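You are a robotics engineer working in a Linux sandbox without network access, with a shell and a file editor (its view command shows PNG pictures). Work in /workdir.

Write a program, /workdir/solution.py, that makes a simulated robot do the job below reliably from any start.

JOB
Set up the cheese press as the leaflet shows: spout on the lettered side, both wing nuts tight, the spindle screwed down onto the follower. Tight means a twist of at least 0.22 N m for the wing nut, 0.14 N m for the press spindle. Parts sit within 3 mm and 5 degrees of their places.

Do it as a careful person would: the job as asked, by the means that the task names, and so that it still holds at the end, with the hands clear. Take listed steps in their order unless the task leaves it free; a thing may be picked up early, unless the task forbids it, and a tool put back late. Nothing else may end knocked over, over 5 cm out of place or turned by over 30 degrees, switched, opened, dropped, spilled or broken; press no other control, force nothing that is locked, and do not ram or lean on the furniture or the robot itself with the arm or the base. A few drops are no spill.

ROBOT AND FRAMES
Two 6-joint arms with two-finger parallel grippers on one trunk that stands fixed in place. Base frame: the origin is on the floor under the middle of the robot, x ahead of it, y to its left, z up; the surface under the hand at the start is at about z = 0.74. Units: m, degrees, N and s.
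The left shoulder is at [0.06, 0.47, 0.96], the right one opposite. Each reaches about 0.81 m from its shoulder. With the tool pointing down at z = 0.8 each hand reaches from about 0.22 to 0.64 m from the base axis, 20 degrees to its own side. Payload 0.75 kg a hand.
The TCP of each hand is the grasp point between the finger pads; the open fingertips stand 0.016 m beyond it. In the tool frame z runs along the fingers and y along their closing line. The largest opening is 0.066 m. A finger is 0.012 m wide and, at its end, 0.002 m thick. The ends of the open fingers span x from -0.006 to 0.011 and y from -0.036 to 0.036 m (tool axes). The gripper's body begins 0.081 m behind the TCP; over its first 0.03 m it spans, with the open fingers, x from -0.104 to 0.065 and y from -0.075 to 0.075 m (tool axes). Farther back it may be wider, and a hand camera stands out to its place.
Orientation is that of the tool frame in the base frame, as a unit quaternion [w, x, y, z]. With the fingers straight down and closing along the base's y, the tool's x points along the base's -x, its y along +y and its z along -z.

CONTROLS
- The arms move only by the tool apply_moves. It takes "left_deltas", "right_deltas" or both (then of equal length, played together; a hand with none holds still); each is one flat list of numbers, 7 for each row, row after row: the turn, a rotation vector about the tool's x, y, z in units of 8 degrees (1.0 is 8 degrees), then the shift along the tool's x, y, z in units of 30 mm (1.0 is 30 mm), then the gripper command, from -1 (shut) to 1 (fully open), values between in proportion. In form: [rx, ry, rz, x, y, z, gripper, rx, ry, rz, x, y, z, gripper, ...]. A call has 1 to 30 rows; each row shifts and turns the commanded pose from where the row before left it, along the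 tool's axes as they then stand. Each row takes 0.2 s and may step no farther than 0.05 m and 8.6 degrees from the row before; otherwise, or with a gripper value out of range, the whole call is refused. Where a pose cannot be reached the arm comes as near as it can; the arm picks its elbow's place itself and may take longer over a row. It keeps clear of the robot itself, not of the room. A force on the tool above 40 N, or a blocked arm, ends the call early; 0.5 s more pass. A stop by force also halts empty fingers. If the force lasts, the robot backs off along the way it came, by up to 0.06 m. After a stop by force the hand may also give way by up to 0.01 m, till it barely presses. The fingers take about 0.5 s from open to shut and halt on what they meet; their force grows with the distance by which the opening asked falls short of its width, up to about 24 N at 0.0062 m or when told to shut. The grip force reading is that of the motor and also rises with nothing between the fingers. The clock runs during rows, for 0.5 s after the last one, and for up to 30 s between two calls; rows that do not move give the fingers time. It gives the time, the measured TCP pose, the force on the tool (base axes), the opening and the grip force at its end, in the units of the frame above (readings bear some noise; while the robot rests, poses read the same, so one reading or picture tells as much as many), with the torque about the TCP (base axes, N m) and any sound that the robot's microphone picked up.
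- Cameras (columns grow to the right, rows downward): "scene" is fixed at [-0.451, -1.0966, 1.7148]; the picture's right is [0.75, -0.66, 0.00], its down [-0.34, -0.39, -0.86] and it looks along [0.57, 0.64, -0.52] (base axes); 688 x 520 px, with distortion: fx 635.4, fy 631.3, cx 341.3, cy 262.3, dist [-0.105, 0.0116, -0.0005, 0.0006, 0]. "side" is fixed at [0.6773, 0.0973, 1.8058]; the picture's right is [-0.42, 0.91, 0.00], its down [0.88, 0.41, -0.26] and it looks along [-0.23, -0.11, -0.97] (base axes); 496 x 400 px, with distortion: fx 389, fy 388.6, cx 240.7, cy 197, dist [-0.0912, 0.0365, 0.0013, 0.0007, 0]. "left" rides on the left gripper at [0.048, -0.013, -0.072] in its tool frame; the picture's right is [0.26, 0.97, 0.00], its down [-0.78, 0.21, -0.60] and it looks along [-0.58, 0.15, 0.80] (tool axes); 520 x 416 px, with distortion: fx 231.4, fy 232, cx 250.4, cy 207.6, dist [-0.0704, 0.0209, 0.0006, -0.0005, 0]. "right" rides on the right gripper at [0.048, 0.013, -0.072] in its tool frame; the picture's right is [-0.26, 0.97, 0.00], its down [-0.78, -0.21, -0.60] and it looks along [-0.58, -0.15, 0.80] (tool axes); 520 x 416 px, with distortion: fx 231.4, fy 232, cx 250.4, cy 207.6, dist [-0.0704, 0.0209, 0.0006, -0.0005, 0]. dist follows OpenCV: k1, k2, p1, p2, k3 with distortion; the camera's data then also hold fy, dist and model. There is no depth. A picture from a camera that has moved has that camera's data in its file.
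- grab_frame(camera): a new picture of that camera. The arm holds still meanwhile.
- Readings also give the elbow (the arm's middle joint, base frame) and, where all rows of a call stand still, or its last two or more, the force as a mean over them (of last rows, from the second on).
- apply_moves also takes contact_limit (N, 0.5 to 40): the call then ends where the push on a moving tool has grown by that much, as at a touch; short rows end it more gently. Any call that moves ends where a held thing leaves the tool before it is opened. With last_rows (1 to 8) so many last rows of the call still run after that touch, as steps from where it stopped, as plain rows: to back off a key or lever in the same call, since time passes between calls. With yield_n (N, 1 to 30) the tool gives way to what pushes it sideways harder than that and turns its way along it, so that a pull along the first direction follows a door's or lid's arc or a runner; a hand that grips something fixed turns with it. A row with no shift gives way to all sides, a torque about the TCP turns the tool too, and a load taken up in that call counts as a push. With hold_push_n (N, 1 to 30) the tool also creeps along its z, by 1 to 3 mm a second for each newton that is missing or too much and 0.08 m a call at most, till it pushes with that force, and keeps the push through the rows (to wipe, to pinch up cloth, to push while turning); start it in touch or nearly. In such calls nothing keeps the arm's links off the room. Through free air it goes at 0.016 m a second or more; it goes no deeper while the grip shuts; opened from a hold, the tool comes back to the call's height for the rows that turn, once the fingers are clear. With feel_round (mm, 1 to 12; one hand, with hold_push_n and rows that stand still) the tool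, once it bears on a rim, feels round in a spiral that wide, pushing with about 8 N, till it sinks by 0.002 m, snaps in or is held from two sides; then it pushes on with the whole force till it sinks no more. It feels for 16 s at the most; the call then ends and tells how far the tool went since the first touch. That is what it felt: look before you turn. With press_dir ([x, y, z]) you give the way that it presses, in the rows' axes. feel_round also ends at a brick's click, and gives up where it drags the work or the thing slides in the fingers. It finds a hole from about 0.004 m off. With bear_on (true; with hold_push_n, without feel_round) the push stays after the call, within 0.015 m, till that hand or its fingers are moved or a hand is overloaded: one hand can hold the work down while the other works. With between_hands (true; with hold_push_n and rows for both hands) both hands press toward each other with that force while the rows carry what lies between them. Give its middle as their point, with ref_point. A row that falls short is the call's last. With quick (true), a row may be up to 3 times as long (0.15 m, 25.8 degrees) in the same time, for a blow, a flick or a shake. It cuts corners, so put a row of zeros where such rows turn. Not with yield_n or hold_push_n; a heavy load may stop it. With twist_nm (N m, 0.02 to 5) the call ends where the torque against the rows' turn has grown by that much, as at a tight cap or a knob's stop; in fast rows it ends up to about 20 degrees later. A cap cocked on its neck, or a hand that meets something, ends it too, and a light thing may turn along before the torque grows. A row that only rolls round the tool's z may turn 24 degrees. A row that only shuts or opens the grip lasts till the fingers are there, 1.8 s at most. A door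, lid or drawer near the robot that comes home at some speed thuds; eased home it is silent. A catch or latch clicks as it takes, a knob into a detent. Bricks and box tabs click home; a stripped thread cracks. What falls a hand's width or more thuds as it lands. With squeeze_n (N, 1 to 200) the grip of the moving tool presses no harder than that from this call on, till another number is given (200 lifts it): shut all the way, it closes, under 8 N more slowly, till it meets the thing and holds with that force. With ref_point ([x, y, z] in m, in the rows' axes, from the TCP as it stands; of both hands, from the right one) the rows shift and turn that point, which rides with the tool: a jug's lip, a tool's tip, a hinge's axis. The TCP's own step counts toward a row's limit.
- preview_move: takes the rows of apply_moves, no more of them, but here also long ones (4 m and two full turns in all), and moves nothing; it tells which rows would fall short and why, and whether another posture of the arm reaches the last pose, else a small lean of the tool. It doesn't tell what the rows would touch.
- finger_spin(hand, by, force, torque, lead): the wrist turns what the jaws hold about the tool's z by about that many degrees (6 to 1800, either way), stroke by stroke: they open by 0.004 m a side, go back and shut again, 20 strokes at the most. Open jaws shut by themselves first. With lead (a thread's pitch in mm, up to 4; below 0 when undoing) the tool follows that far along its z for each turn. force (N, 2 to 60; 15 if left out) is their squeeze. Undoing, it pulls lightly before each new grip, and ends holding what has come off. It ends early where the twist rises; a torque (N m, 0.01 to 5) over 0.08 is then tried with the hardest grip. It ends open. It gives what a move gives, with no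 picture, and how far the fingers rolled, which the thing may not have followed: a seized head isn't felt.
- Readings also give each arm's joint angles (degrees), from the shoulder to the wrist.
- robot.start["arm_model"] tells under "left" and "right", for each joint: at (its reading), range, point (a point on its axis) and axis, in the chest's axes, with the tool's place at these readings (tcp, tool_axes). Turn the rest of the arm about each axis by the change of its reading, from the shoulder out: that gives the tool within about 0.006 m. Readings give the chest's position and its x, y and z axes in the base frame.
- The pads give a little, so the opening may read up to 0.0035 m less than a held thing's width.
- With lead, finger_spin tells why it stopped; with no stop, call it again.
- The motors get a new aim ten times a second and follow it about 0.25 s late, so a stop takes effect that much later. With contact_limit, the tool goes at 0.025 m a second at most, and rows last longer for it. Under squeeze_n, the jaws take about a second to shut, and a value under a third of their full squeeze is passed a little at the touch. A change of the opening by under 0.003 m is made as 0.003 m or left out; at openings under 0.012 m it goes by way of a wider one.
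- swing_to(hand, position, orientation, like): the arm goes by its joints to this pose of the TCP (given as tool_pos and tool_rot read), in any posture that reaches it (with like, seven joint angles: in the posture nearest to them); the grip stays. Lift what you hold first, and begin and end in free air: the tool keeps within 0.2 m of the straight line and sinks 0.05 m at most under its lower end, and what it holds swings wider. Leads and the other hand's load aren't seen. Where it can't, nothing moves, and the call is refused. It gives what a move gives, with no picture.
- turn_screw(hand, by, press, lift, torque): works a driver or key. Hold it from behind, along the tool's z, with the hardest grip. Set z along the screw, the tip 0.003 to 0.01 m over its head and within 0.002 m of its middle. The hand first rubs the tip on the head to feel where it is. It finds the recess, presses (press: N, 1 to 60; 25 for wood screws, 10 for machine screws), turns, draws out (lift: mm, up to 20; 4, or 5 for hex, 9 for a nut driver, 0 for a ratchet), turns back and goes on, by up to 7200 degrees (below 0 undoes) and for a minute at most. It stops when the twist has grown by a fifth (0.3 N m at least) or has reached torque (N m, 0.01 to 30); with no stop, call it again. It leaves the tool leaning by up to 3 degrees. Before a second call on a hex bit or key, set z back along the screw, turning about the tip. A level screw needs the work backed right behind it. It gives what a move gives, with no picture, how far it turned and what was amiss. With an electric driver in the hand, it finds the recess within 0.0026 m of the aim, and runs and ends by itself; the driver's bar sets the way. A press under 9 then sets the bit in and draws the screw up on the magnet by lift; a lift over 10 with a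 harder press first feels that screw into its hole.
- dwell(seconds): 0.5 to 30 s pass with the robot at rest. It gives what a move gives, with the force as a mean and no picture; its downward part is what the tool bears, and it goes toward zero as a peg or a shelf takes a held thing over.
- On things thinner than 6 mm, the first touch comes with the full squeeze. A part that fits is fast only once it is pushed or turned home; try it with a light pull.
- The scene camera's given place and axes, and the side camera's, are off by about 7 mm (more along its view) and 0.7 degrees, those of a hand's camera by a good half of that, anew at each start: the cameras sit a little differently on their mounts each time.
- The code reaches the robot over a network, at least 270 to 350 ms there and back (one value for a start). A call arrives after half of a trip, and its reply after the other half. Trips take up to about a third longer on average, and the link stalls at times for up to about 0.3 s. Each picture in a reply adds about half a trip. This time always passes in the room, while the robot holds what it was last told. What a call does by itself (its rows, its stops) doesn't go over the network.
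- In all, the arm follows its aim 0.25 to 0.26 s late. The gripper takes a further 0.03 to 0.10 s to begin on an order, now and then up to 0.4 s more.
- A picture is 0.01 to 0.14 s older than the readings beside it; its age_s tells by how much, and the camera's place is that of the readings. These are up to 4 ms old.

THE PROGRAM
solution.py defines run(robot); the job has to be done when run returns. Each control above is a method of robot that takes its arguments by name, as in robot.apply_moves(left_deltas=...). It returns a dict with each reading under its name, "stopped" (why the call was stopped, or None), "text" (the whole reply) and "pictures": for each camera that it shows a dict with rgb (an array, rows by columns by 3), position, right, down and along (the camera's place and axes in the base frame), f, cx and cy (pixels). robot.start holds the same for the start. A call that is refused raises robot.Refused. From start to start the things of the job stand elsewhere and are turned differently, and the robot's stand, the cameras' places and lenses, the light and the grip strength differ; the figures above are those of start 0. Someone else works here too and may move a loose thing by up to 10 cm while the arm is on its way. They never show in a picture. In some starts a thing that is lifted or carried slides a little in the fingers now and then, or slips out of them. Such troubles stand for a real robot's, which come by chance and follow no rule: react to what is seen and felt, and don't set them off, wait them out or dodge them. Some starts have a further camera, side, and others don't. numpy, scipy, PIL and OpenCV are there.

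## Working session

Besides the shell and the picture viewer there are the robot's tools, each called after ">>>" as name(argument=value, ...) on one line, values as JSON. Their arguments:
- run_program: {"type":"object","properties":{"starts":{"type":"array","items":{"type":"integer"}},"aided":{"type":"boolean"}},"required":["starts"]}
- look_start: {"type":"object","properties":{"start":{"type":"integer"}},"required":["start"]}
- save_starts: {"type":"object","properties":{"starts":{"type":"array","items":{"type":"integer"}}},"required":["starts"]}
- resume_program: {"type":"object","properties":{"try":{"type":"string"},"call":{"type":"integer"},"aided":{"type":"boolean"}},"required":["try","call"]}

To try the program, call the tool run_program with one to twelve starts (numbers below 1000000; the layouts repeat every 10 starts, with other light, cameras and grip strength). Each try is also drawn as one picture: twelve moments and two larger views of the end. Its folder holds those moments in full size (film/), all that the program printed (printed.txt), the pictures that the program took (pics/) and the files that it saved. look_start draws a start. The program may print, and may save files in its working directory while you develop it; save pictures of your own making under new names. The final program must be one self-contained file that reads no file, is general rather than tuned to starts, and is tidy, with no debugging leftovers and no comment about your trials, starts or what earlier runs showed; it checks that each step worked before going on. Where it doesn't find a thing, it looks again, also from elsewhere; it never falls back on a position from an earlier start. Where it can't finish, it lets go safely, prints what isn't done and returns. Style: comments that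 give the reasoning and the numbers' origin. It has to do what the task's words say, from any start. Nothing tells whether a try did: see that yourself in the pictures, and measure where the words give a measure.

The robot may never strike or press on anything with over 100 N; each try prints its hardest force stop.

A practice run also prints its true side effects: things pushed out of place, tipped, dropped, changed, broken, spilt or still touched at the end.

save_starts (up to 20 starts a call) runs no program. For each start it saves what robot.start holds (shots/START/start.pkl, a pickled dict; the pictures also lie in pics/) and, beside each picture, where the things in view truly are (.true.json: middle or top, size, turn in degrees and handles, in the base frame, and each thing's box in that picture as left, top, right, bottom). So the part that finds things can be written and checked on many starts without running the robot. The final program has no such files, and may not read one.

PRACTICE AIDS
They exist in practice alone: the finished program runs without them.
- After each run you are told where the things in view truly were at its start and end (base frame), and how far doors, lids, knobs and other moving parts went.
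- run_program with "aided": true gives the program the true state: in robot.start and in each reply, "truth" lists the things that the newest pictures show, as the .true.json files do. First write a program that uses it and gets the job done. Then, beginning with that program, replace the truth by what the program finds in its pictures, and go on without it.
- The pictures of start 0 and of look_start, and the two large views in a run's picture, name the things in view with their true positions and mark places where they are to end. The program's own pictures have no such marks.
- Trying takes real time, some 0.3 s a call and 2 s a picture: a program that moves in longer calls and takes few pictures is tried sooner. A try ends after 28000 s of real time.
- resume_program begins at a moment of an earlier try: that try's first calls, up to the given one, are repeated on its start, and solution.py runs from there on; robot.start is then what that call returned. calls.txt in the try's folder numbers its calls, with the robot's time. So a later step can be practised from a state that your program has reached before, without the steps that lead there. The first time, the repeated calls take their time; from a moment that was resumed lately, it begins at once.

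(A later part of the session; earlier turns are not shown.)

```bash
cd /workdir; cat src/e_find.py src/f_scene.py
```

```text
# ---------------------------------------------------------- finding things

def grid(*axes):
    return np.array(list(itertools.product(*axes)))


def round_about(radius, *heights):
    return np.array([place(turn(Z, angle), np.array([radius, 0, z])) for z in heights for angle in range(0, 360, 40)])


# Colours are log(red / green), log(blue / green) and log(green), each less the table's, which takes out the light
# and the camera's cast: their measured mean and spread. Then points that show in that colour, the part of the edges
# that fits at the least when the pose is right, the ways in which the thing can lie (turns about x and about its own
# axis), and by how many degrees it may be off these. Large things come first, since they calibrate the arms.
Looks = namedtuple('Looks', 'colour spread core quality rests tumble', defaults=([(0, 0)], 0))
LOOKS = {
    'base': Looks((0.35, -0.1, 0.27), (0.06, 0.07, 0.25),
                  grid(np.linspace(-0.11, 0.11, 6), (-0.07, -0.02, 0.02, 0.07), [BASE_TOP]), 0.78),
    'board': Looks((0.36, -0.09, -0.25), (0.07, 0.08, 0.35),
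                   grid(np.linspace(-0.1, 0.1, 6), (-0.08, -0.02, 0.02, 0.08), [BOARD_TOP]), 0.68),
    'leaflet': Looks((0.29, 0.08, 0.55), (0.08, 0.1, 0.3),
                     np.array([(x, 0.506 * z, z) for x in np.linspace(-0.2, 0.2, 7) for z in (0.006, 0.085, 0.16)]), 0.6),
    'mold': Looks((0.22, 0.05, 0.22), (0.08, 0.12, 0.35), round_about(0.043, 0.01, 0.045, 0.08), 0.72),
    'tray': Looks((0.19, 0.15, 0.28), (0.06, 0.07, 0.3),
                  np.vstack([round_about(0.052, 0.01), round_about(0.03, 0.003),
                             grid(both(0.005), (-0.075, -0.088, -0.1), [0.008])]), 0.6),
    'crossbar': Looks((0.59, -0.25, -0.12), (0.08, 0.09, 0.3), grid(np.linspace(-0.11, 0.11, 8), both(0.011), [0.015]), 0.8),
    'follower': Looks((0.57, -0.19, -0.3), (0.08, 0.11, 0.3),
                      np.vstack([round_about(0.038, 0.006), round_about(0.013, 0.04)]), 0.72),
    'tube': Looks((0.27, 0, -0.4), (0.12, 0.15, 0.5), grid([0], [0], np.linspace(0.01, 0.115, 8)), 0.8),
    'washer': Looks((-0.22, 0.58, -0.3), (0.16, 0.18, 0.35), round_about(0.009, 0.003), 0.7),
    'nut': Looks((0.39, -0.85, -0.1), (0.13, 0.28, 0.6),
                 np.array([(sign * x, 0, z) for sign in SIGNS
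                           for x, z in ((0.004, 0.004), (0.004, 0.011), (0.012, 0.011), (0.018, 0.012), (0.018, 0.018))]),
                 0.68, [(0, 0), *itertools.product((90, 126), (-17, 0, 17))], 8),
    'spindle': Looks((0.2, 0.2, -1), (0.14, 0.14, 0.45), round_about(0.015, 0.064), 0.66, [(90, 0), (73, 0), (180, 0)], 2)}
# The turns about x in which the things that stood at the start can also come to rest once they have been dropped.
FALLEN = {'tube': 90, 'crossbar': 90, 'mold': 90, 'follower': 126.7, 'tray': 180}
PAIRS = 'tube', 'washer', 'nut'
# The middle of the part of the table that the arms reach, and its half widths.
FIELD = (0.53, -0.03), (0.36, 0.68)


def fallen_looks(kind):
    looks = LOOKS[kind]
    if kind not in FALLEN:
        return looks
    return looks._replace(rests=[(0, 0), (FALLEN[kind], 0)], tumble=2, quality=min(looks.quality, 0.7))


@functools.lru_cache(None)
def template(shape, bearing, height):
    """48 of the edge points that show from this direction (in steps of 15 degrees), and a point beside each."""
    eye = shape.middle + place(turn(Z, 15 * bearing) @ turn(Y, -15 * height), 0.3 * X)
    points, ways = shape.outline(eye)
    seen = np.flatnonzero(~shape.hides(points, eye))
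    some = seen[np.linspace(0, len(seen) - 1, 48).astype(int)]
    return np.array([points[some], points[some] + 1e-4 * ways[some]])


def placed(poses, points):
    """The points, or a set of points for each, under each of many poses."""
    return points @ poses[:, :3, :3].swapaxes(1, 2) + poses[:, None, :3, 3]


# A thing found: how convincing it is, the view, and its pose in the camera's frame.
Sighting = namedtuple('Sighting', 'merit view local')


class Search:
    """Looks for one kind of thing in one picture: colours suggest poses, edges and colours together pick the best."""

    def __init__(self, view, kind, looks, known, chance):
        self.view, self.kind, self.shape, self.looks, self.known, self.chance = view, kind, SHAPES[kind], looks, known, chance
        self.plates = [thing for thing in known if thing.name in PLATES and (self.shape.radius < 0.07 or looks.tumble)]
        self.likeness = np.exp(-(((view.colours() - self.looks.colour) / self.looks.spread) ** 2).sum(2) / 3)
        self.bordered = view.bordered(self.likeness, 0.3)

    def middles(self, poses):
        return placed(poses, self.shape.middle[None])[:, 0]

    def settled(self, poses):
        """The poses lowered onto the table, or onto the base, the board or a stand on it where they are over one."""
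        floor = np.full(len(poses), TABLE)
        for plate in self.plates:
            over = place(inv(plate.pose), self.middles(poses))[:, :2]
            floor[(abs(over) < PLATES[plate.name][0]).all(1)] = TABLE + PLATES[plate.name][1]
            if (plate.name, self.kind) == ('board', 'washer'):
                floor[norm(over[:, None] - STANDS, axis=2).min(1) < 0.016] = TABLE + STAND_TOP
        poses[:, 2, 3] = floor - ((poses[:, 2, :3] @ self.shape.skin[::3].T).min(1) if self.looks.tumble else 0)
        return poses

    def suggestions(self, count=4000):
        """Poses that put some point of the core on some pixel of the right colour, over the table."""
        pixels = grid(*[np.arange(1, size, 2) for size in self.view.size])
        weights = cv2.erode(self.likeness * ~self.view.covered, np.ones((2, 2)))[pixels[:, 1], pixels[:, 0]] ** 3
        spots = self.view.at_height(pixels, TABLE + self.shape.middle[2])
        weights = weights * (abs(spots[:, :2] - FIELD[0]) < FIELD[1]).all(1) + 1e-12
        pixels = pixels[self.chance.choice(len(pixels), count, p=weights / weights.sum())]
        rests = np.array(self.looks.rests)[self.chance.integers(len(self.looks.rests), size=count)]
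        poses = np.tile(np.eye(4), (count, 1, 1))
        poses[:, :3, :3] = Rotation.from_euler('ZXZ', np.c_[self.chance.uniform(0, 360, count), rests], True).as_matrix()
        core = self.looks.core[self.chance.integers(len(self.looks.core), size=(count, 1))]
        for _ in range(3):
            points = placed(self.settled(poses), core)[:, 0]
            poses[:, :3, 3] += self.view.at_height(pixels, points[:, 2:]) - points
        return self.settled(poses[(abs(poses[:, :2, 3] - FIELD[0]) < FIELD[1]).all(1)])

    def colour_scores(self, poses):
        index = self.view.index(self.view.project(placed(poses, self.looks.core)))
        return self.bordered[index[..., 1], index[..., 0]].mean(1) / 255

    def scores(self, poses, level=0):
        x, y, z = (np.einsum('nij,ni->nj', poses[:, :3, :3], self.view.eye - poses[:, :3, 3]) - self.shape.middle).T
        steps = (np.degrees([np.arctan2(y, x), np.arctan2(z, np.hypot(x, y))]) / 15).round().astype(int).T
        points = np.array([template(self.shape, *step) for step in steps.tolist()])
        pixels, beside = (self.view.project(placed(poses, points[:, k])) for k in (0, 1))
        return self.view.edge_scores(pixels, (beside - pixels)[..., ::-1] * [1, -1], level) + 0.7 * self.colour_scores(poses)

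    def improved(self, poses):
        """Scatters copies round the best poses, ever more closely; returns the best score and pose."""
        pixel = norm(self.view.eye - poses[0, :3, 3]) / self.view.focal[0]
        for width, level in ((5, 2), (4, 2), (3, 1), (2, 1), (1.3, 0), (0.8, 0)):
            copies = poses[self.chance.integers(len(poses), size=200)]
            middles = self.middles(copies)
            turns = self.chance.normal(size=(200, 3)) * [self.looks.tumble / 20, self.looks.tumble / 20, 1]
            turns *= min(0.3, width * pixel / self.shape.radius)
            copies[:, :3, :3] = Rotation.from_rotvec(turns).as_matrix() @ copies[:, :3, :3]
            copies[:, :3, 3] += middles - self.middles(copies) + self.chance.normal(0, 0.7 * width * pixel, (200, 3))
            poses = np.vstack([poses, self.settled(copies)])
            scores = self.scores(poses, level)
            poses = poses[np.argsort(-scores)[:8]]
        return scores.max(), poses[0]

    def vacant(self, pose, least):
        middle = place(pose, self.shape.middle)
        return all(norm(middle - place(thing.pose, thing.shape.middle)) > 0.016
                   and clearance(self.shape, pose, thing.shape, thing.pose, 0) > least
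                   for thing in self.known if thing not in self.plates)

    def candidates(self):
        """The best poses from a few different places and turns, best first."""
        poses, results = self.suggestions(), []
        colours = self.colour_scores(poses)
        poses = poses[np.argsort(-colours)[:min(1500, (colours > 0.35).sum())]]
        poses = poses[np.argsort(-self.scores(poses, 2))] if len(poses) else poses
        while len(poses) and len(results) < 5:
            apart = norm(placed(poses, self.looks.core) - place(poses[0], self.looks.core), axis=2).mean(1) / self.shape.radius
            away = norm(self.middles(poses) - self.middles(poses[:1]), axis=1) / self.shape.radius
            if self.vacant(poses[0], -0.012):
                results.append(self.improved(poses[apart < 0.3][:8]))
                poses = poses[(apart > 0.3) & ((away > 0.5) | (len(results) < 3))]
            else:
                poses = poses[away > 0.3]
        return [pose for _, pose in sorted(results, key=lambda result: -result[0]) if self.vacant(pose, -0.006)]

    def sightings(self, slack):
        """The candidates whose edges truly fit, given so much slack; whole, near and clear ones count most."""
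        found, blockers = [], [(thing.shape, thing.pose) for thing in self.known]
        for pose in self.candidates()[:3]:
            eye = place(inv(pose), self.view.eye)
            if norm(eye) < 0.48 + self.shape.radius:
                fit = self.view.fit(self.shape, pose, np.diag(slack ** 2), blockers)
                pose = nudged(pose, fit.twist)
                shown = fit.points / np.sum(~self.shape.hides(self.shape.outline(eye)[0], eye))
                if fit.quality > self.looks.quality and shown > 0.45:
                    merit = fit.quality + self.scores(pose[None])[0] + 0.3 * shown - norm(eye)
                    found.append(Sighting(merit, self.view, inv(self.view.camera.pose) @ pose))
        return found


# ---------------------------------------------------------------- planning

def strain(side, tool):
    """Near 0 for a pose that the arm takes with ease, 1 at a joint's limit, infinite beyond."""
    angles = joint_angles(side, tool)
    margins = -1 if angles is None else np.minimum(angles - JOINT_LOW, JOINT_HIGH - angles)
    return np.exp(-margins / 15).sum() if np.min(margins) > 3 else np.inf


def cheapest(options):
    """Of (rough cost, function for the rest of the cost, result), the result that costs least, or None."""
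    least, best = np.inf, None
    for rough, rest, result in sorted(options, key=lambda option: option[0]):
        if rough >= least:
            break
        cost = rough + rest()
        if cost < least:
            least, best = cost, result
    return best


def rest_angles(side):
    """Drawn in and high, beside the work."""
    return joint_angles(side, shift(SHOULDER[side] + [0.24, 0, 0.1]) @ pointing(0, 0))


class Planner:
    """Knows what stands where, and finds free poses and ways for the hands."""

    def __init__(self, robot):
        self.robot, self.belief, self.things, self.tips = robot, Filter(), [], []
        self.hands = self.left, self.right = [Hand(robot, self.belief, side) for side in ('left', 'right')]
        self.chance = np.random.default_rng(0)

    def other(self, hand):
        return self.right if hand is self.left else self.left

    def obstacles(self, hand, ignore=(), other_hand=True):
        other = self.other(hand)
        return ([(thing.shape, thing.pose) for thing in self.things if thing is not hand.held and thing not in ignore]
                + [(ROOM, np.eye(4))] + [(GRIPPER, other.pose), (fingers_shape(round(other.gap, 3)), other.pose)] * other_hand)

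    def room_at(self, hand, angles, obstacles, gap=None, load=None, table=True):
        """The least clearance of gripper, forearm, fingers and load (a shape and its pose in the tool frame).

        The gripper's size is known less well than the fingers' is, so 8 mm are taken off its clearance."""
        _, pivots, tool = chain(hand.side, angles + hand.parent.terms @ hand.parent.errors)
        parts = [(GRIPPER, tool, 0.008), (fingers_shape(round(hand.gap if gap is None else gap, 3)), tool, 0)]
        if load:
            parts.append((load[0], tool @ load[1], 0))
        forearm = np.linspace(pivots[2], pivots[3], 12)
        least = min(place(pose, shape.skin)[:, 2].min() - TABLE for shape, pose, _ in parts[:3 if table else 1])
        for other, other_pose in obstacles:
            least = min(least, other.distance(place(inv(other_pose), forearm)) - 0.045,
                        *[clearance(shape, pose, other, other_pose) - doubt for shape, pose, doubt in parts])
        return least

    def way_to(self, hand, goal):
        """A free way in joint space: straight if it can be, else by one or two points that lie higher."""
        obstacles, start = self.obstacles(hand), hand.angles
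        load = hand.held and (hand.held.shape, hand.held.local)
        room = functools.partial(self.room_at, hand, obstacles=obstacles, load=load)
        ends = [(chain(hand.side, angles)[2][:3, 3], room(angles)) for angles in (start, goal)]

        def free(angles):
            # 2 cm cover what the arm cuts off its corners; near the ends there is only what the ends have.
            here = chain(hand.side, angles)[2][:3, 3]
            return room(angles) > min(0.02, *[0.7 * least - 0.002 + 0.1 * norm(here - point) for point, least in ends])

        def higher(angles, height):
            tool = shift(0, 0, height) @ chain(hand.side, angles)[2]
            for inwards in np.arange(0, 0.3, 0.02):
                result = hand.aim(shift(inwards * (SHOULDER[hand.side] - tool[:3, 3]) * [1, 1, 0]) @ tool)
                if result is not None:
                    return result
            return angles

        plain = [[], *[[higher((start + goal) / 2, h)] for h in (0.05, 0.12)],
                 *[[higher(start, a), higher(goal, b)] for a, b in itertools.product((0.04, 0.1, 0.2), repeat=2)]]
        chancy = ([np.clip(higher(end, self.chance.uniform(0, 0.25)) + self.chance.normal(0, [12, 10, 12, 10, 10, 20]),
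                           JOINT_LOW, JOINT_HIGH) for end in (start, goal)] for _ in range(150))
        for stops in itertools.chain(plain, chancy):
            path = subdivided([start, *stops, goal], hand.side)
            if all(map(free, stops + path[2::3] + path[1::3] + path[::3])):
                return path
        return None

    def travel(self, hand, goal):
        """Goes to a pose, or to motor angles, round whatever stands between."""
        angles = hand.aim(goal) if goal.ndim == 2 else goal
        path = None if angles is None else self.way_to(hand, angles)
        if path is None:
            raise Trouble(f'no free way for the {hand.side} hand')
        # Shorter first and last steps, so that neither the arm nor its load is jerked.
        path = [(2 * hand.angles + path[0]) / 3, *path[:-1], (2 * path[-1] + [hand.angles, *path][-2]) / 3, path[-1]]
        stopped = hand.follow(path)
        if stopped:
            raise Trouble(f'the {hand.side} hand was stopped on its way: {stopped}')
```

```bash
cd /workdir; cat src/f_sight.py src/g_skills.py
```

```text
# ------------------------------------------------------------------ looking

# How far a thing may have been nudged or pushed on its support, or have slid between the pads.
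NUDGED, PUSHED = spread([4, 4, 0.3], [0.2, 0.2, 4]), spread([15, 15, 0.3], [0.2, 0.2, 6])
SLID = spread([4, 0.5, 4], [1.5, 7, 2])
# Tool poses (x, y, z, azimuth, lean, roll) from which the left camera sees its side of the table. They are higher
# than all parts. The right arm takes them mirrored.
SURVEY = ((0.27, 0.36, 1.04, 0, 0, 0), (0.28, 0.1, 1.04, 0, 0, 0), (0.43, 0.06, 1.04, -20, 15, 20),
          (0.46, 0.3, 1.02, 0, 10, 0), (0.64, 0.3, 1.02, -20, 20, 50), (0.55, 0.48, 1.0, -80, 20, 0),
          (0.38, 0.42, 1.0, -60, 25, 0))
# The middle of what the fingers leave free of a picture, as a direction in the tool frame.
SIGHT = place(turn(Y, -15), Z)
HALF_TURN = turn(Z, 180)
# The shade of lettered wood varies more than this, that of plain wood less (see marks).
LETTERED = 0.012


def resting_slack(tumble, mm=3, degrees=4):
    """What is unknown of a thing that has been laid on its support in one of its ways."""
    return spread([mm, mm, 0.4 + tumble / 3], [0.15 + tumble, 0.15 + tumble, degrees])


def shows(view, thing):
    """Whether the thing was in the picture about where it was expected."""
    return view.fits.get(thing, 0) > thing.shape.trust - 0.08


class Finder(Planner):
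    """Finds the things and keeps their poses up to date."""

    def named(self, name):
        return [thing for thing in self.things if thing.name == name]

    @property
    def base(self):
        return self.named('base')[0]

    def nearest_hands(self, thing):
        return sorted(self.hands, key=lambda hand: norm(thing.pose[:3, 3] - SHOULDER[hand.side]))

    def attach(self, thing, parent, deviations, pose=None):
        """From now on the thing moves with the parent (None: it stands in the room)."""
        pose = thing.pose if pose is None else pose
        thing.parent, thing.local = parent, inv(parent.pose) @ pose if parent else pose
        self.belief.put(thing, deviations)

    def blockers(self, thing, view):
        other = self.other(view.hand)
        return [(each.shape, each.pose) for each in self.things
                if each is not thing and not (thing.name == 'tip' and each is thing.parent)
                ] + [(GRIPPER, other.pose), (fingers_shape(round(other.gap, 3)), other.pose)]

    def look(self, hand, *doubtful, view=None):
        """Takes a picture and measures all known things in it. The view tells how well each of them fitted.

        The doubtful ones may have been nudged or have slid in the fingers."""
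        view = view or hand.picture()
        for thing in sorted(self.things + self.tips, key=lambda thing: (thing in doubtful, -thing.shape.radius)):
            if thing.name != 'leaflet':
                self.measure(view, thing, thing in doubtful)
        return view

    def measure(self, view, thing, doubtful=False):
        if norm(view.eye - thing.pose[:3, 3]) > 0.3 + 3 * thing.shape.radius:
            return
        covariance, blockers = self.belief.relative(thing, view.camera)[1], self.blockers(thing, view)
        fit = view.fit(thing.shape, thing.pose, covariance, blockers)
        if fit.points <= 20:
            return
        slacks, least = [SLID if isinstance(thing.parent, Hand) else NUDGED] * doubtful, thing.shape.trust + 0.07
        if thing.name == 'base' and fit.points > 60 and fit.quality < 0.45:
            # Work on the press can push it unnoticed.
            slacks, least = [NUDGED, PUSHED], 0.75
        for slack in slacks:
            if fit.quality < 0.8:
                effect = thing.effect(thing.pose[:3, 3]) * slack
                wide = view.fit(thing.shape, thing.pose, covariance + effect @ effect.T, blockers)
                if wide.quality > max(least, fit.quality + 0.12):
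                    self.belief.fade(thing, 1, slack)
                    fit = wide
        view.fits[thing] = fit.quality
        if fit.quality > thing.shape.trust:
            self.belief.learn(thing, view.camera, fit)

    def sightings(self, view, kind, thing=None):
        """Searches the view for that kind, wherever no known thing but the one that is sought stands.

        A thing that was known before may have fallen since."""
        looks = fallen_looks(kind) if thing else LOOKS[kind]
        known = [other for other in self.things if other is not thing and other.parent is not thing or not thing]
        # The arm's own errors tilt and lift the table in the picture.
        arm = self.belief.effect(view.camera, view.eye)
        tilt = np.sqrt(np.diag(arm @ self.belief.covariance @ arm.T)) * [0, 0, 1, 1, 1, 0]
        slack = np.hypot(resting_slack(looks.tumble), tilt + 0.15 * tilt[3] * np.array([1, 1, 1, 0, 0, 0]))
        return Search(view, kind, looks, known, self.chance).sightings(slack)

    def adopt(self, thing, sighting, anew=True):
        """Takes the sighting for the thing: as its new place, or as one more measurement of the old one."""
        view, pose = sighting.view, sighting.view.camera.pose @ sighting.local
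        if thing.name == 'base' and thing in self.things and pose[:3, 0] @ thing.pose[:3, 0] < 0:
            pose = pose @ HALF_TURN
        if anew:
            looks = fallen_looks(thing.name)
            tumble = looks.tumble * (angle_between(pose[:3, 2], Z) > 30)
            level = pose if tumble else shift(pose[:3, 3]) @ turn(Z, heading(pose[:3, 0]))
            search = Search(view, thing.name, looks, [other for other in self.things if other is not thing], self.chance)
            self.attach(thing, None, resting_slack(tumble, 30, 20), search.settled(level[None].copy())[0])
        fit = view.fit(thing.shape, pose, np.diag(spread(2, 1) ** 2), self.blockers(thing, view))
        if thing.name != 'leaflet':
            offset = twist_between(thing.pose, pose)
            self.belief.learn(thing, view.camera, fit._replace(pull=fit.pull + fit.information @ offset))

    def recalled(self, views):
        """Yields older views, each with its arm reckoned to be where it then was."""
        now = [hand.angles for hand in self.hands]
        for view in views:
            view.hand.moved_to(view.angles)
            yield view
        for hand, angles in zip(self.hands, now):
            hand.moved_to(angles)

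    def tour(self, hand, scatter=0):
        """Yields views from the survey poses, which are scattered by so much for a second look."""
        sign = 1 if hand is self.left else -1
        self.withdraw(self.other(hand))
        for pose in SURVEY:
            x, y, z, azimuth, lean, roll = pose + scatter * self.chance.normal(0, [0.04, 0.05, 0, 25, 6, 25])
            angles = hand.aim(shift(x, sign * y, z + 0.03 * scatter) @ pointing(sign * azimuth, lean, sign * roll))
            if angles is not None and self.way_to(hand, angles):
                self.travel(hand, angles)
                yield hand.picture()

    def survey(self):
        """Finds all things. The base, seen from everywhere, first tells how far off each arm's joints read."""
        for scatter in (0, 1, 1, 1):
            views = [view for hand in (self.right, self.left) for view in self.tour(hand, scatter)]
            for kind in LOOKS:
                for _ in range(self.missing(kind) * (kind == 'base' or bool(self.things))):
                    self.discover(kind, views)
            for view in self.recalled(views):
                self.look(view.hand, view=view)
            missing = [kind for kind in LOOKS if self.missing(kind)]
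            if not missing or missing == ['leaflet']:
                return
        raise Trouble('did not find: ' + ', '.join(missing))

    def missing(self, kind):
        return 1 + (kind in PAIRS) - len(self.named(kind))

    def discover(self, kind, views):
        found = [max(seen, key=lambda sighting: sighting.merit)
                 for view in self.recalled(views) if (seen := self.sightings(view, kind))]
        found.sort(key=lambda sighting: -sighting.merit)
        thing = Thing(kind, SHAPES[kind])
        for sighting, view in zip(found, self.recalled([sighting.view for sighting in found]), strict=True):
            if thing not in self.things:
                self.adopt(thing, sighting)
                self.things.append(thing)
            elif kind == 'base' and norm((view.camera.pose @ sighting.local - thing.pose)[:3, 3]) < 0.08:
                self.adopt(thing, sighting, anew=False)

    def vantage(self, hand, point, distance, side=Z, avoid=(), coming=()):
        """Motor angles with which the camera sees the point from about that side, or None.

        It shuns the sides of the points to avoid, and keeps off the obstacles that are coming."""
        obstacles = self.obstacles(hand)

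        def hindrance(angles, eye):
            around = point + (eye - point) * 0.1 + 0.012 * np.array([X, -X, Y, -Y, Z])
            hidden = np.any([shape.hides(place(inv(pose), around), place(inv(pose), eye))
                             for shape, pose in obstacles if shape.distance(place(inv(pose), point[None])) > 0.003], 0)
            return 3 * hidden.mean() if self.room_at(hand, angles, [*obstacles, *coming]) > 0.02 else np.inf

        options = []
        for azimuth, lean, roll, far in itertools.product(range(0, 360, 30), range(0, 76, 15), (0, -60, 60, 180), (1, 1.3, 1.7)):
            tool = pointing(azimuth, lean, roll)
            back = -place(tool, SIGHT)
            eye = point + far * distance * back
            tool[:3, 3] = eye - place(tool, hand.camera.local[:3, 3])
            if strain(hand.side, tool) < np.inf and (angles := hand.aim(tool)) is not None:
                cost = 0.5 * strain(hand.side, tool) + far + angle_between(back, side) / 40 + abs(angles - hand.angles).max() / 300
                cost += 2 * any(angle_between(back, old - point) < 25 for old in avoid)
                options.append((cost, functools.partial(hindrance, angles, eye), angles))
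        return cheapest(options)

    def look_at(self, hand, thing, point=None, distance=None, side=Z, avoid=()):
        point = place(thing.pose, thing.shape.middle) if point is None else point
        angles = self.vantage(hand, point, distance or 0.14 + thing.shape.radius, side, avoid)
        if angles is None:
            raise Trouble(f'the {hand.side} camera gets no view of the {thing.name}')
        self.travel(hand, angles)
        return self.look(hand, thing)

    def watch(self, hand, point, distance, poses):
        """Has the other camera look at the point across this hand's line of sight, clear of its poses to come."""
        other, across = self.other(hand), np.cross(Z, point - hand.camera.pose[:3, 3])
        across = across / norm(across) * np.sign(across @ (SHOULDER[other.side] - point))
        coming = [(shape, pose) for pose in poses for shape in (GRIPPER, fingers_shape(FULL_GAP))]
        angles = self.vantage(other, point, distance, across + (3 * distance - 0.1) * Z, coming=coming)
        if angles is None or not self.way_to(other, angles):
            return self.withdraw(other)
        self.travel(other, angles)

    def find(self, hand, thing):
        """Finds a thing that may have been moved or dropped: first where it was, then all over the table."""
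        def views():
            eyes = []
            for distance in (0.16, 0.28, 0.25):
                with contextlib.suppress(Trouble):
                    yield self.look_at(hand, thing, distance=distance + thing.shape.radius, avoid=eyes)
                    eyes.append(hand.camera.pose[:3, 3])
            for each, scatter in itertools.product((hand, self.other(hand)), (0, 1)):
                for view in self.tour(each, scatter):
                    yield self.look(each, view=view)

        for view in views():
            found, last, eye = self.sightings(view, thing.name, thing), thing.pose, view.eye
            if found:
                self.adopt(thing, max(found, key=lambda sighting: sighting.merit))
                if norm((thing.pose - last)[:3, 3]) > 0.02:
                    # A new place has to hold up from another side.
                    view = self.look_at(self.nearest_hands(thing)[0], thing, avoid=[eye])
                    if not shows(view, thing):
                        self.attach(thing, None, NUDGED, last)
                        continue
            if found or view.fits.get(thing, 0) > thing.shape.trust + 0.1:
                if thing.name == 'crossbar':
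                    self.find_flange(hand, thing)
                thing.lost = False
                return
        raise Trouble(f'the {thing.name} is nowhere to be seen')

    def find_flange(self, hand, crossbar):
        """The crossbar's outline is the same either way up; only its upper face shows the flange of the bush."""
        view = self.look_at(hand, crossbar, distance=0.14, side=crossbar.pose[:3, 2] + 1.1 * Z)
        poses = [crossbar.pose, crossbar.pose @ shift(0, 0, BAR_HEIGHT) @ turn(X, 180)]
        shown, hidden = sorted(poses, key=lambda pose: angle_between(pose[:3, 2], view.eye - pose[:3, 3]))
        fit = view.fit(FLANGE, shown, np.diag(spread(0.7, 0.5) ** 2))
        say('flange', fit.points, fit.quality, angle_between(shown[:3, 2], view.eye - shown[:3, 3]))
        crossbar.local = shown if fit.quality > 0.7 else hidden

    def marks(self, face):
        """How much the shade varies where the lettering would be if the base stood so; None if no hand sees there."""
        spots = grid(np.arange(-0.112, -0.04, 0.001), [-BASE_HALF[1]], np.arange(0.009, 0.02, 0.001))
        for hand in sorted(self.hands, key=lambda hand: norm(place(self.base.pose @ face, spots[0]) - SHOULDER[hand.side])):
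            with contextlib.suppress(Trouble):
                self.withdraw(self.other(hand))
                pose = self.base.pose @ face
                view = self.look_at(hand, self.base, place(pose, spots.mean(0)), 0.13, 0.6 * Z - pose[:3, 1])
                pose = self.base.pose @ face
                points, eye = place(pose, spots), place(inv(pose), view.eye) - spots.mean(0)
                hidden = np.any([shape.hides(place(inv(at), points), place(inv(at), view.eye), 0.003)
                                 for shape, at in self.blockers(self.base, view)], 0) | ~view.free(view.project(points))
                say('marks', hand.side, eye, hidden.mean())
                # Letters run together at less than 0.5 px a mm.
                if hidden.mean() < 0.4 and -eye[1] * view.focal[0] / (eye @ eye) > 500:
                    shade = np.log(view.sample(view.project(points)).mean(1) + 8).reshape(-1, 11)
                    return np.median(abs(shade - cv2.blur(shade, (1, 9))).ravel()[~hidden])
        return None

    def read_lettering(self):
        """Turns the base's frame round if the lettering is on its other long side."""
        faces = sorted((np.eye(4), HALF_TURN), key=lambda face: -(self.base.pose @ face)[0, 1])
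        marks = [self.marks(face) for face in faces]
        say('lettering', marks)
        if marks == [None, None]:
            raise Trouble('neither long side of the base can be seen')
        self.base.local = self.base.local @ faces[np.argmax([LETTERED if mark is None else mark for mark in marks])]
        self.tips = [self.belief.put(Thing('tip', SHAPES['tip'], self.base, shift(sign * ROD_X, 0, ROD_TOP)),
                                     spread([0.7, 0.7, 0.3], 0.05)) for sign in SIGNS]

    def withdraw(self, hand):
        if abs(hand.angles - rest_angles(hand.side)).max() > 5:
            self.travel(hand, rest_angles(hand.side))


# ------------------------------------------------------------------ skills

# A tool pose in the thing's frame, the gap that holding it reads as, the gap to come and go with, and a price.
# If the tool is canted against the faces that it pinches, their normal is given too.
Grasp = namedtuple('Grasp', 'local width opening price normal', defaults=[None])
HOVER = 0.04


def lies(thing):
    return angle_between(thing.pose[:3, 2], Z) > 30


def by_pose(function):
    """Remembers the results for poses, which come up many times where a thing is round."""
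    results = {}

    def remembered(pose, *rest):
        key = (pose.round(4) + 0.0).tobytes(), *rest
        if key not in results:
            results[key] = function(pose, *rest)
        return results[key]
    return remembered


class Worker(Finder):
    """Takes hold of things and sets them down."""

    def choose(self, hand, thing, grasps, targets, rise=HOVER):
        """The grasp and the target pose with which arm and fingers have most room at both ends, or None.

        The other hand gets out of the way first."""
        self.withdraw(self.other(hand))
        others = self.obstacles(hand, ignore=[thing])

        @by_pose
        def effort(tool, height):
            return (strain(hand.side, tool) + strain(hand.side, raised(tool, height))) / 2

        @by_pose
        def crowding(tool, width, opening, height):
            room = min(self.room_at(hand, angles, others, gap) + 0.05 * h
                       for h, gap in ((0, width), (0, opening), (height / 2, opening), (height, opening))
                       if (angles := hand.aim(raised(tool, h))) is not None)
            return 2 * np.exp(-room / 0.004) if room > 0.0005 else np.inf

        def crowdings(grasp, start, end):
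            first = crowding(start, grasp.width, grasp.opening, HOVER)
            return first if first == np.inf else first + crowding(end, grasp.width, grasp.opening, rise)

        options = []
        for grasp in grasps:
            start = thing.pose @ grasp.local
            if effort(start, HOVER) < np.inf:
                for target in targets:
                    end = target @ grasp.local
                    cost = grasp.price + effort(start, HOVER) + effort(end, rise) + angle_between(target[:3, 2], Z) / 25
                    options.append((cost, functools.partial(crowdings, grasp, start, end), (grasp, target)))
        return cheapest(options)

    def reach(self, hand, thing, grasp):
        """Brings the open fingers round the thing, measuring it on the way."""
        self.travel(hand, raised(thing.pose @ grasp.local, HOVER))
        if not shows(self.look(hand, thing), thing):
            thing.lost = True
            raise Trouble(f'the {thing.name} is not where it was')
        hand.grip(grasp.opening)
        hand.settle(raised(thing.pose @ grasp.local, HOVER / 2), 0.002)
        self.look(hand, thing)
        hand.settle(thing.pose @ grasp.local, 0.0015, tries=3)

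    def take(self, hand, thing, grasp):
        """Picks the thing up, and sees how it sits in the fingers."""
        self.reach(hand, thing, grasp)
        hand.grip(0)
        if not max(grasp.width - 0.004, 0.001) < hand.gap < grasp.width + 0.003:
            thing.lost = True
            raise Trouble(f'the fingers closed to {hand.gap * 1000:.1f} mm on the {thing.name}')
        # The pads centre the thing and square it up; only along their faces may it lie off.
        local = inv(grasp.local)
        local[[0, 2], 3] = (inv(hand.pose) @ thing.pose)[[0, 2], 3]
        if grasp.normal is not None:
            normal = local[:3, :3] @ grasp.normal
            local = turn(np.cross(normal, Y) * np.sign(normal[1]), np.degrees(1)) @ local
        thing.picked_at = thing.pose
        self.attach(thing, hand, spread([1.5, 0.5, 1.5], [1.5, 3, 2]), hand.pose @ local)
        hand.held, hand.grasp = thing, grasp._replace(width=hand.gap)
        hand.move(raised(hand.pose, HOVER))
        self.look(hand, thing)

    def release(self, hand, parent=None, rise=HOVER):
        thing, hand.held = hand.held, None
        thing.lost = False
        hand.relax()
        self.attach(thing, parent, spread(1.5, [1, 1, 1.5]))
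        hand.grip(hand.grasp.opening)
        hand.move(raised(hand.pose, rise))
        hand.grip(FULL_GAP)
```

```bash
cd /workdir; cat src/h_drag.py src/i_parts.py src/j_job.py
```

```text
# ------------------------------------------------------- bringing the base near

# Pulled by one rod, the base trails like a cart whose axle lies this far behind that rod (measured).
TRAIL = 0.209
# How far from its shoulder an upright tool gets over the nuts with ease, and at all. The filled mold is the
# heaviest part; 12 cm beyond the third distance the shoulder cannot lift it.
UPRIGHT_REACH, UPRIGHT_LIMIT, LADEN_REACH = 0.53, 0.552, 0.55


def ground_points(things):
    """Points along the things' outlines on the table, a centimetre apart, and a few inside."""
    points = []
    for thing in things:
        skin = place(thing.pose, thing.shape.skin)[:, :2]
        corners = skin[np.resize(hull := ConvexHull(skin).vertices, len(hull) + 1)]
        along = np.r_[0, np.cumsum(norm(np.diff(corners, axis=0), axis=1))]
        outline = np.array([np.interp(np.arange(0, along[-1], 0.01), along, axis) for axis in corners.T]).T
        points += [outline, (outline[::6] + outline.mean(0)) / 2]
    return np.vstack(points)


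def base_room(rods, points, platform=True):
    """For pairs of rod places (n, 2, 2), the base's distance from the points and the robot's platform."""
    middle, along = rods.mean(1), (rods[:, 1] - rods[:, 0]) / (2 * ROD_X)
    across = along[:, ::-1] * [-1, 1]
    out = [np.maximum(abs(way @ points.T - (way * middle).sum(1)[:, None]) - half, 0)
           for way, half in zip((along, across), BASE_HALF)]
    rear = middle[:, 0] - np.maximum(BASE_HALF[0] * abs(along[:, 0]) + BASE_HALF[1] * abs(across[:, 0]),
                                     SPOUT_LENGTH * across[:, 0] + 0.014 * abs(along[:, 0]))
    return np.minimum(np.hypot(*out).min(1), rear - PLATFORM_EDGE if platform else np.inf)


def too_far_from_right(rods):
    """The right hand works on both rods."""
    return np.maximum(norm(rods - SHOULDER['right'][:2], axis=2).max(1) - UPRIGHT_REACH, 0)


def too_far_from_both(rods):
    """The left hand works on the base's middle."""
    return 0.4 * np.maximum(norm(rods.mean(1) - SHOULDER['left'][:2], axis=1) - LADEN_REACH, 0) + too_far_from_right(rods)


def dragged(rods, pulled, steps):
    """The rods' places after each of the steps (n, 2), by which the rod with that index (n) is pulled."""
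    every = np.arange(len(rods))
    hitch = rods[every, pulled]
    axle = hitch + (rods[every, 1 - pulled] - hitch) * TRAIL / (2 * ROD_X)
    for step in steps:
        hitch = hitch + step
        back = (axle - hitch) / norm(axle - hitch, axis=1, keepdims=True)
        axle, rods = hitch + TRAIL * back, rods.copy()
        rods[every, pulled], rods[every, 1 - pulled] = hitch, hitch + 2 * ROD_X * back
        yield rods


def can_pull(rods, pulled, laden):
    """For each shoulder, whether a leaning tool gets at the rod; it cannot lean over the mold."""
    hitch = rods[np.arange(len(rods)), pulled]
    arms = hitch - np.array([shoulder[None, :2] for shoulder in SHOULDER.values()])
    reach = norm(arms, axis=2)
    behind = (arms * (hitch - rods.mean(1))).sum(2) / (reach * ROD_X)
    return (reach > 0.25) & (reach < 0.69) & ((behind < 0.6) | (not laden))


def plan_drags(start, points, too_far, laden, possible):
    """A beam search for a few straight pulls: a list of (rod index, the places that both rods pass).

    The costly test whether a hand can make the pull is put to the first one only."""
    def misfit(rods):
        return too_far(rods) + 0.5 * np.maximum(0.03 - base_room(rods, points), 0) + (base_room(rods, points) < 0.008)

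    moves = np.array([(k, length * np.cos(a), length * np.sin(a)) for k in (0, 1)
                      for a in np.arange(24) * np.pi / 12 for length in (0.02, 0.04, 0.07, 0.1, 0.14, 0.19, 0.25)])
    grid = np.mgrid[0.27:0.52:0.012, -0.22:0.15:0.02, 0:2 * np.pi:np.pi / 12].reshape(3, -1).T
    goals = grid[:, None, :2] + np.c_[np.cos(grid[:, 2]), np.sin(grid[:, 2])][:, None] * [[-ROD_X], [ROD_X]]
    misfits = misfit(goals)
    goals = cKDTree(goals[misfits < misfits.min() + 0.004].reshape(-1, 4))
    beam, plans, found = start[None], [[]], [(misfit(start[None])[0], [])]
    for count in range(1, 7):
        # Each further pull has to gain 6 mm.
        if min(score for score, _ in found) < misfits.min() + 0.006 * count:
            break
        parent, move = np.repeat(np.arange(len(beam)), len(moves)), np.tile(moves, (len(beam), 1))
        pulled = move[:, 0].astype(int)
        # Pushing would jack-knife.
        keep = ((beam[parent, pulled] - beam[parent, 1 - pulled]) * move[:, 1:]).sum(1) > -0.7 * ROD_X * norm(move[:, 1:], axis=1)
        parent, move, pulled = parent[keep], move[keep], pulled[keep]
        ways = np.array(list(dragged(beam[parent], pulled, [move[:, 1:] / 10] * 10)))
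        needed = np.clip(base_room(beam, points)[parent] - 0.0005, 0.002, 0.018)
        free = np.flatnonzero(np.all([base_room(rods, points) > needed for rods in ways[1::2]], 0)
                              & (can_pull(beam[parent], pulled, laden) & can_pull(ways[-1], pulled, laden)).any(0))
        order = free[np.argsort(goals.query(ways[-1, free].reshape(-1, 4))[0])]
        order = order[np.sort(np.unique((ways[-1, order] / 0.025).round(), axis=0, return_index=True)[1])][:120]
        if not len(order):
            break
        beam, plans = ways[-1, order], [plans[parent[k]] + [(pulled[k], ways[:, k])] for k in order]
        found += zip(misfit(beam) + 0.006 * count, plans)
    tested = set()
    for _, plan in sorted(found, key=lambda scored: scored[0]):
        if not plan or plan[0][1].tobytes() not in tested and possible(*plan[0]):
            return plan
        tested.add(plan[0][1].tobytes())


# ------------------------------------------------------------ grasps of the parts

AZIMUTHS = range(0, 360, 15)
YAWS = [turn(Z, azimuth) for azimuth in AZIMUTHS]


def wall_grasps(radius, rim, depth, bearings, opening):
    """Pinches of a round wall. The tool leans along the wall, so that both pads lie flat on it."""
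    return [Grasp(turn(Z, bearing) @ shift(radius, 0, rim - depth) @ pointing(side, lean, roll) @ shift(-PAD_X, 0, 0),
                  0.002, opening, (lean / 45) ** 2 + roll / 600)
            for bearing in bearings for side in (-90, 90) for lean in range(0, 50, 8) for roll in (0, 180)]


def round_grasps(heights, leans, width, opening, easy=90):
    return [Grasp(shift(0, 0, height) @ pointing(azimuth, lean, roll) @ shift(-PAD_X, 0, 0), width, opening,
                  (lean / easy) ** 2 + roll / 600)
            for height in heights for azimuth in AZIMUTHS for lean in leans for roll in (0, 180)]


# A tube may sit tighter on its rod than the pads hold it, so it is taken so deep that the palm can push on its top.
PALM = 0.081
GRASPS = {
    # The tray's spout leaves it at a bearing of -90 degrees.
    'tray': wall_grasps(0.0604, 0.0198, -0.001, range(-60, 241, 15), 0.02),
    'mold': wall_grasps(0.0464, 0.085, 0.004, AZIMUTHS, 0.02),
    'follower': round_grasps([0.036], range(0, 90, 8), 0.035, 0.052),
    'tube': round_grasps([TUBE_LENGTH - PALM + 0.006], range(0, 15, 2), 0.0185, 0.04, 8),
    'crossbar': [Grasp(shift(0, 0, 0.02) @ pointing(azimuth, lean) @ turn(X, cant) @ shift(-PAD_X, 0, 0), 0.033, 0.052,
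                       (lean / 40) ** 2 + abs(cant) / 8, Y)
                 for azimuth in (0, 180) for lean in range(-32, 33, 8) for cant in (0, -6, 6, -12, 12)],
    # Only the fingers' last 4 to 6 mm hold the flat washer.
    'washer': [grasp._replace(local=grasp.local @ shift(0, 0, depth - TIP), price=grasp.price - 200 * depth)
               for grasp in round_grasps([WASHER_HEIGHT / 2], range(0, 30, 5), 0.025, 0.04, 20)
               for depth in (0.004, 0.0025, 0.001)]}
# To turn a part, the wrist's axis has to be its own. A firm grip that is a millimetre off would shake the base and
# what lies on it. So the fingers stay 2.5 mm off the nut's hub and push its wings, and only just hold the knob.
NUT_TURNS = [Grasp(shift(0, 0, 0.006 + TIP) @ pointing(azimuth, 0), 0.022, 0.058, 0) for azimuth in (0, 180)]
SPINDLE_TURNS = [Grasp(shift(0, 0, 0.057 + TIP) @ pointing(azimuth, 0), 0.039, 0.058, 0) for azimuth in range(0, 360, 45)]

# Ways to pinch a part that lies on its side: a point, the closing line, the width, by how much the fingertips may
# pass that point and by how much they must, and whether the part can then be turned upright and put in its place.
Pinch = namedtuple('Pinch', 'point line width most least direct', defaults=[False])
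PINCHES = {'nut': [Pinch(0.018 * Z, X, 0.044, 0.012, 0.004, True), Pinch(0.007 * Z, Z, 0.0145, 0.012, 0.003)],
           'spindle': [*[Pinch(0.064 * Z, yaw[:3, 0], 0.04, 0.012, 0.003, True) for yaw in YAWS[:12:3]],
                       Pinch(0.0637 * Z, Z, 0.02, -0.007, -0.012)],
           'tube': [Pinch(TUBE_LENGTH / 2 * Z, yaw[:3, 0], 0.0185, 0.012, 0.004) for yaw in YAWS[:12]],
           'crossbar': [Pinch(0.01 * Z, Z, 0.02, -0.002, -0.008), Pinch(0.01 * Z, Y, 0.033, 0.002, -0.003)],
           'tray': [Pinch(np.array([0, -0.088, 0.011]), X, 0.026, 0.008, 0.002)]}


def grasps_of(thing, direct=False):
    """The thing's own grasps, and pinches from above that lean about their closing line and a little across it."""
    floor, grasps = place(thing.pose, thing.shape.skin)[:, 2].min(), list(GRASPS.get(thing.name, []))
    for pinch in PINCHES.get(thing.name, []):
        line, opening = thing.pose[:3, :3] @ pinch.line, pinch.width + 0.016
        if abs(line[2]) < 0.4 and (pinch.direct or not direct and (lies(thing) or not GRASPS.get(thing.name))):
            for side, lean, cant in itertools.product((-90, 90), range(-50, 51, 5), (0, -10, 10)):
                tool = shift(place(thing.pose, pinch.point)) @ pointing(heading(line) + side, lean) @ turn(X, cant)
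                tool, fingers = tool @ shift(-PAD_X, 0, pinch.most - TIP), fingers_shape(opening)
                back = max(0, floor + 0.0012 - place(tool, fingers.skin)[:, 2].min()) / -tool[2, 2]
                local, askew = inv(thing.pose) @ tool @ shift(0, 0, -back), norm(np.cross(line, tool[:3, 1]))
                if pinch.most - back - askew * pinch.width / 2 > pinch.least and thing.shape.distance(place(local, fingers.skin)) > 0:
                    grasps.append(Grasp(local, pinch.width, opening, 0.5 * (not pinch.direct) + (lean / 50) ** 2 + 3 * askew, pinch.line))
    return grasps


# ------------------------------------------------------- moving things on the table

# The part of the table that the base is to be brought to.
WORKPLACE = grid(np.arange(0.2, 0.49, 0.02), np.arange(-0.33, 0.2, 0.02))

# The tilts at which a fallen thing may be let go, the best first. From these it drops onto its foot; from the last
# one, a crossbar that lay upside down drops onto its side.
RIGHTING = {'tube': (0,), 'mold': (0, 30), 'follower': (0, 30, 55), 'tray': (30, 60), 'crossbar': (30, 45, 115)}
# The hand that sets each part in its place is the right one, but for these.
LEFT_PARTS = 'tray', 'mold', 'follower'


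class Mover(Worker):
    """Gets things to where the arms can work with them."""

    def free_spots(self, hands, thing, poses):
        """The thing, turned as in these poses, at the places on the table near one hand or both that have most room."""
        others = [other for other in self.things if other is not thing]
        near = cKDTree(np.vstack([ground_points(others), *[WORKPLACE] * (len(hands) == 1)]))
        places = grid(np.arange(0.26, 0.55, 0.02), np.arange(-0.64, 0.65, 0.02))
        for hand in hands:
            reach = norm(places - SHOULDER[hand.side][:2], axis=1)
            places = places[(reach > 0.32) & (reach < (0.48 if len(hands) == 1 else 0.57))]
        spots = []
        for pose in poses:
            skin = place(pose, thing.shape.skin)
            pose = shift(*-place(pose, thing.shape.middle)[:2], TABLE - skin[:, 2].min()) @ pose
            outlines = places[:, None] + place(pose, thing.shape.skin[::len(skin) // 30])[:, :2]
            rooms = np.min([near.query(outlines)[0], outlines[..., 0] - PLATFORM_EDGE, 0.7 - abs(outlines[..., 1])], (0, 2))
            rooms = np.minimum(rooms, 0.1) - 0.03 * norm(places - thing.pose[:2, 3], axis=1)
            spots += [(rooms[k], shift(*places[k], 0) @ pose) for k in np.argsort(-rooms)[:9:4]]
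        most = max(room for room, _ in spots)
        return [pose for room, pose in spots if room > most - 0.025]

    def put_down(self, hand, target):
        """Lowers the held thing till it or a fingertip meets the table, and lets go."""
        thing = hand.held
        self.travel(hand, raised(target, HOVER) @ inv(thing.local))
        self.look(hand, thing)
        tool = target @ inv(thing.local)
        lowest = place(tool, fingers_shape(round(hand.grasp.opening, 3)).skin)[:, 2].min()
        hand.move(raised(tool, max(0, TABLE - lowest) - 0.002), 0.005, touching=True)
        say('down', err(target, thing.pose), hand.force, true(self, thing))
        self.release(hand)
        self.find(hand, thing)
        say('found', round(angle_between(thing.pose[:3, 2], Z)), thing.pose[:3, 3], true(self, thing))

    def hand_for(self, thing):
        return self.left if thing.name in LEFT_PARTS else self.right

    def better_places(self, hands, thing):
        """Yields lists of places for the thing: upright if it lies, and else with its foot pointing away from the arm."""
        for tilt in RIGHTING.get(thing.name, ()) * bool(lies(thing)):
            spots = self.free_spots(hands, thing, [yaw @ turn(X, sign * tilt) for sign in SIGNS for yaw in YAWS[::2]])
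            # The steeper the tilt, the more room the lower finger needs.
            yield [raised(spot, 0.0001 * tilt) for spot in spots]
        shoulder = SHOULDER[hands[-1].side]
        yield [spot for spot in self.free_spots(hands, thing, [yaw @ thing.pose for yaw in YAWS])
               if not lies(thing) or abs(wrapped(heading(-spot[:3, 2]) - heading(spot[:3, 3] - shoulder))) < 50]

    def carry(self, hands, thing):
        """The first of the hands moves the thing to a better place for all of them. False if no grasp serves."""
        grasps = grasps_of(thing)
        for spots in self.better_places(hands, thing):
            if choice := self.choose(hands[0], thing, grasps, spots):
                self.take(hands[0], thing, choice[0])
                self.put_down(hands[0], choice[1])
                return True
        return False

    def rearrange(self, thing):
        """Lays a thing down beside the arm that will need it; if need be, the other one passes it over."""
        hand = self.hand_for(thing)
        if not (self.carry([hand], thing) or self.carry([self.other(hand), hand], thing) and self.carry([hand], thing)):
            raise Trouble(f'no grasp for the {thing.name}')

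    def rods(self):
        return place(self.base.pose, np.outer(SIGNS, ROD_X * X))[:, :2]

    def base_at(self, rods):
        return shift(*rods.mean(0), self.base.local[2, 3]) @ turn(Z, heading(rods[1] - rods[0]))

    def pull(self, index, way, ignore=()):
        """The hand and its poses for pulling that rod along the way, or None.

        The rod creeps out of the pads as it turns between them, unless the pull is along their closing line."""
        base, start = self.base, self.base.local
        poses = [start] + [self.base_at(rods) for rods in way]
        hitch = np.array([SIGNS[index] * ROD_X, 0, 0.095])
        course = heading(way[-1, index] - way[0, index])
        turned = wrapped(heading(poses[-1][:2, 0]) - heading(start[:2, 0]))

        def crowding(hand, tools):
            room = np.inf
            for k in (0, 10, 5):
                base.local, angles = poses[k], hand.aim(tools[k])
                others = self.obstacles(hand, ignore, other_hand=False)
                room = min(room, 0 if angles is None else self.room_at(hand, angles, others, 0.05))
                if room < 0.003:
                    break
            base.local = start
            return 2 * np.exp(-room / 0.01) if room > 0.003 else np.inf

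        options = []
        for hand, azimuth, lean, swing in itertools.product(self.hands, AZIMUTHS, (35, 45, 55), range(-60, 61, 20)):
            azimuths = azimuth + np.linspace(0, swing, len(poses))
            if max(strain(hand.side, shift(place(poses[k], hitch)) @ pointing(azimuths[k], lean)) for k in (0, -1)) < np.inf:
                tools = [shift(place(pose, hitch)) @ pointing(a, lean) @ shift(0, 0, 0.004) for pose, a in zip(poses, azimuths)]
                creep = np.mean(np.cos(np.radians(azimuths - course)) ** 2) + abs(swing - turned) / 120
                options.append((max(strain(hand.side, tool) for tool in tools[::2]) + 0.6 * creep,
                                functools.partial(crowding, hand, tools), (hand, tools)))
        return cheapest(options)

    def drag(self, index, way):
        """Pulls the base by one rod, and follows it in the pictures till it is there or the rod is about to be lost."""
        base, (hand, tools) = self.base, self.pull(index, way)
        self.withdraw(self.other(hand))
        grasp = Grasp(inv(base.pose) @ tools[0], 2 * ROD_RADIUS, 0.05, 0)
        self.reach(hand, base, grasp)
        hand.grip(0)
        stride = int(np.clip(0.04 / norm(twist_between(*tools[:2])[:3]), 1, 5))
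        for tool in tools[stride:-1:stride] + tools[-1:] * 2:
            before = hand.pose
            stopped = hand.move(tool, touching=True)
            step = (hand.pose - before)[None, :2, 3]
            base.local = self.base_at(list(dragged(self.rods()[None], np.array([index]), [step / 5] * 5))[-1][0])
            self.belief.fade(base, 1, spread([80, 80, 0], [0, 0, 60]) * (norm(step) + 0.01) * (3 if stopped else 1))
            guess = base.pose
            self.look(hand, base)
            creep = norm(self.rods()[index] - (hand.pose @ shift(0, 0, -0.004))[:2, 3])
            say('drag', err(tool, hand.pose), 'corr', err(guess, base.pose), 'creep', round(creep * 1000, 1), hand.gap, hand.force)
            if stopped or not 0.003 < hand.gap < 0.011 or creep > 0.008:
                break
        hand.relax()
        hand.grip(FULL_GAP)
        self.belief.fade(base, 1, spread([2, 2, 0], [0, 0, 1]))
        hand.move(raised(hand.pose, HOVER) @ shift(0, 0, -0.03))
        self.look(hand, base)

    def plan(self, too_far, kinds):
        """Pulls for the base as if these kinds of things were gone: a cost, the pulls, and what has to go first.

        Putting a thing aside has to gain 3 mm."""
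        loose = [thing for thing in self.things if not thing.parent and thing is not self.base]
        gone = [thing for thing in loose if thing.name in kinds]
        laden = any(thing.parent is self.base for thing in self.things)
        pulls = plan_drags(self.rods(), ground_points([thing for thing in loose if thing not in gone]), too_far, laden,
                           functools.partial(self.pull, ignore=gone))
        swept = np.vstack([self.rods()[None], *[way for _, way in pulls]])
        in_the_way = [thing for thing in gone if pulls and base_room(swept, ground_points([thing]), False).min() < 0.02]
        if pulls and not self.pull(*pulls[0], ignore=in_the_way):
            in_the_way = gone
        say('plan', kinds, too_far(swept[-1:]), [(int(k), way[-1].mean(0).round(3)) for k, way in pulls], [t.name for t in in_the_way])
        return too_far(swept[-1:])[0] + 0.003 * sum(thing.name in LEFT_PARTS for thing in in_the_way), pulls, in_the_way

    def bring_near(self, too_far):
        """Drags the base to where the arms reach it, planning anew after each pull."""
        crossbar = self.named('crossbar')[0]
        if norm((crossbar.pose[:3, 3] - SHOULDER['right'])[:2]) > 0.5:
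            self.rearrange(crossbar)
        for _ in range(16):
            _, pulls, in_the_way = min((self.plan(too_far, kinds) for kinds in (['crossbar'], ['crossbar', *LEFT_PARTS])),
                                       key=lambda plan: plan[0])
            if not pulls:
                return
            if in_the_way:
                self.rearrange(in_the_way[0])
            else:
                self.drag(*pulls[0])
```

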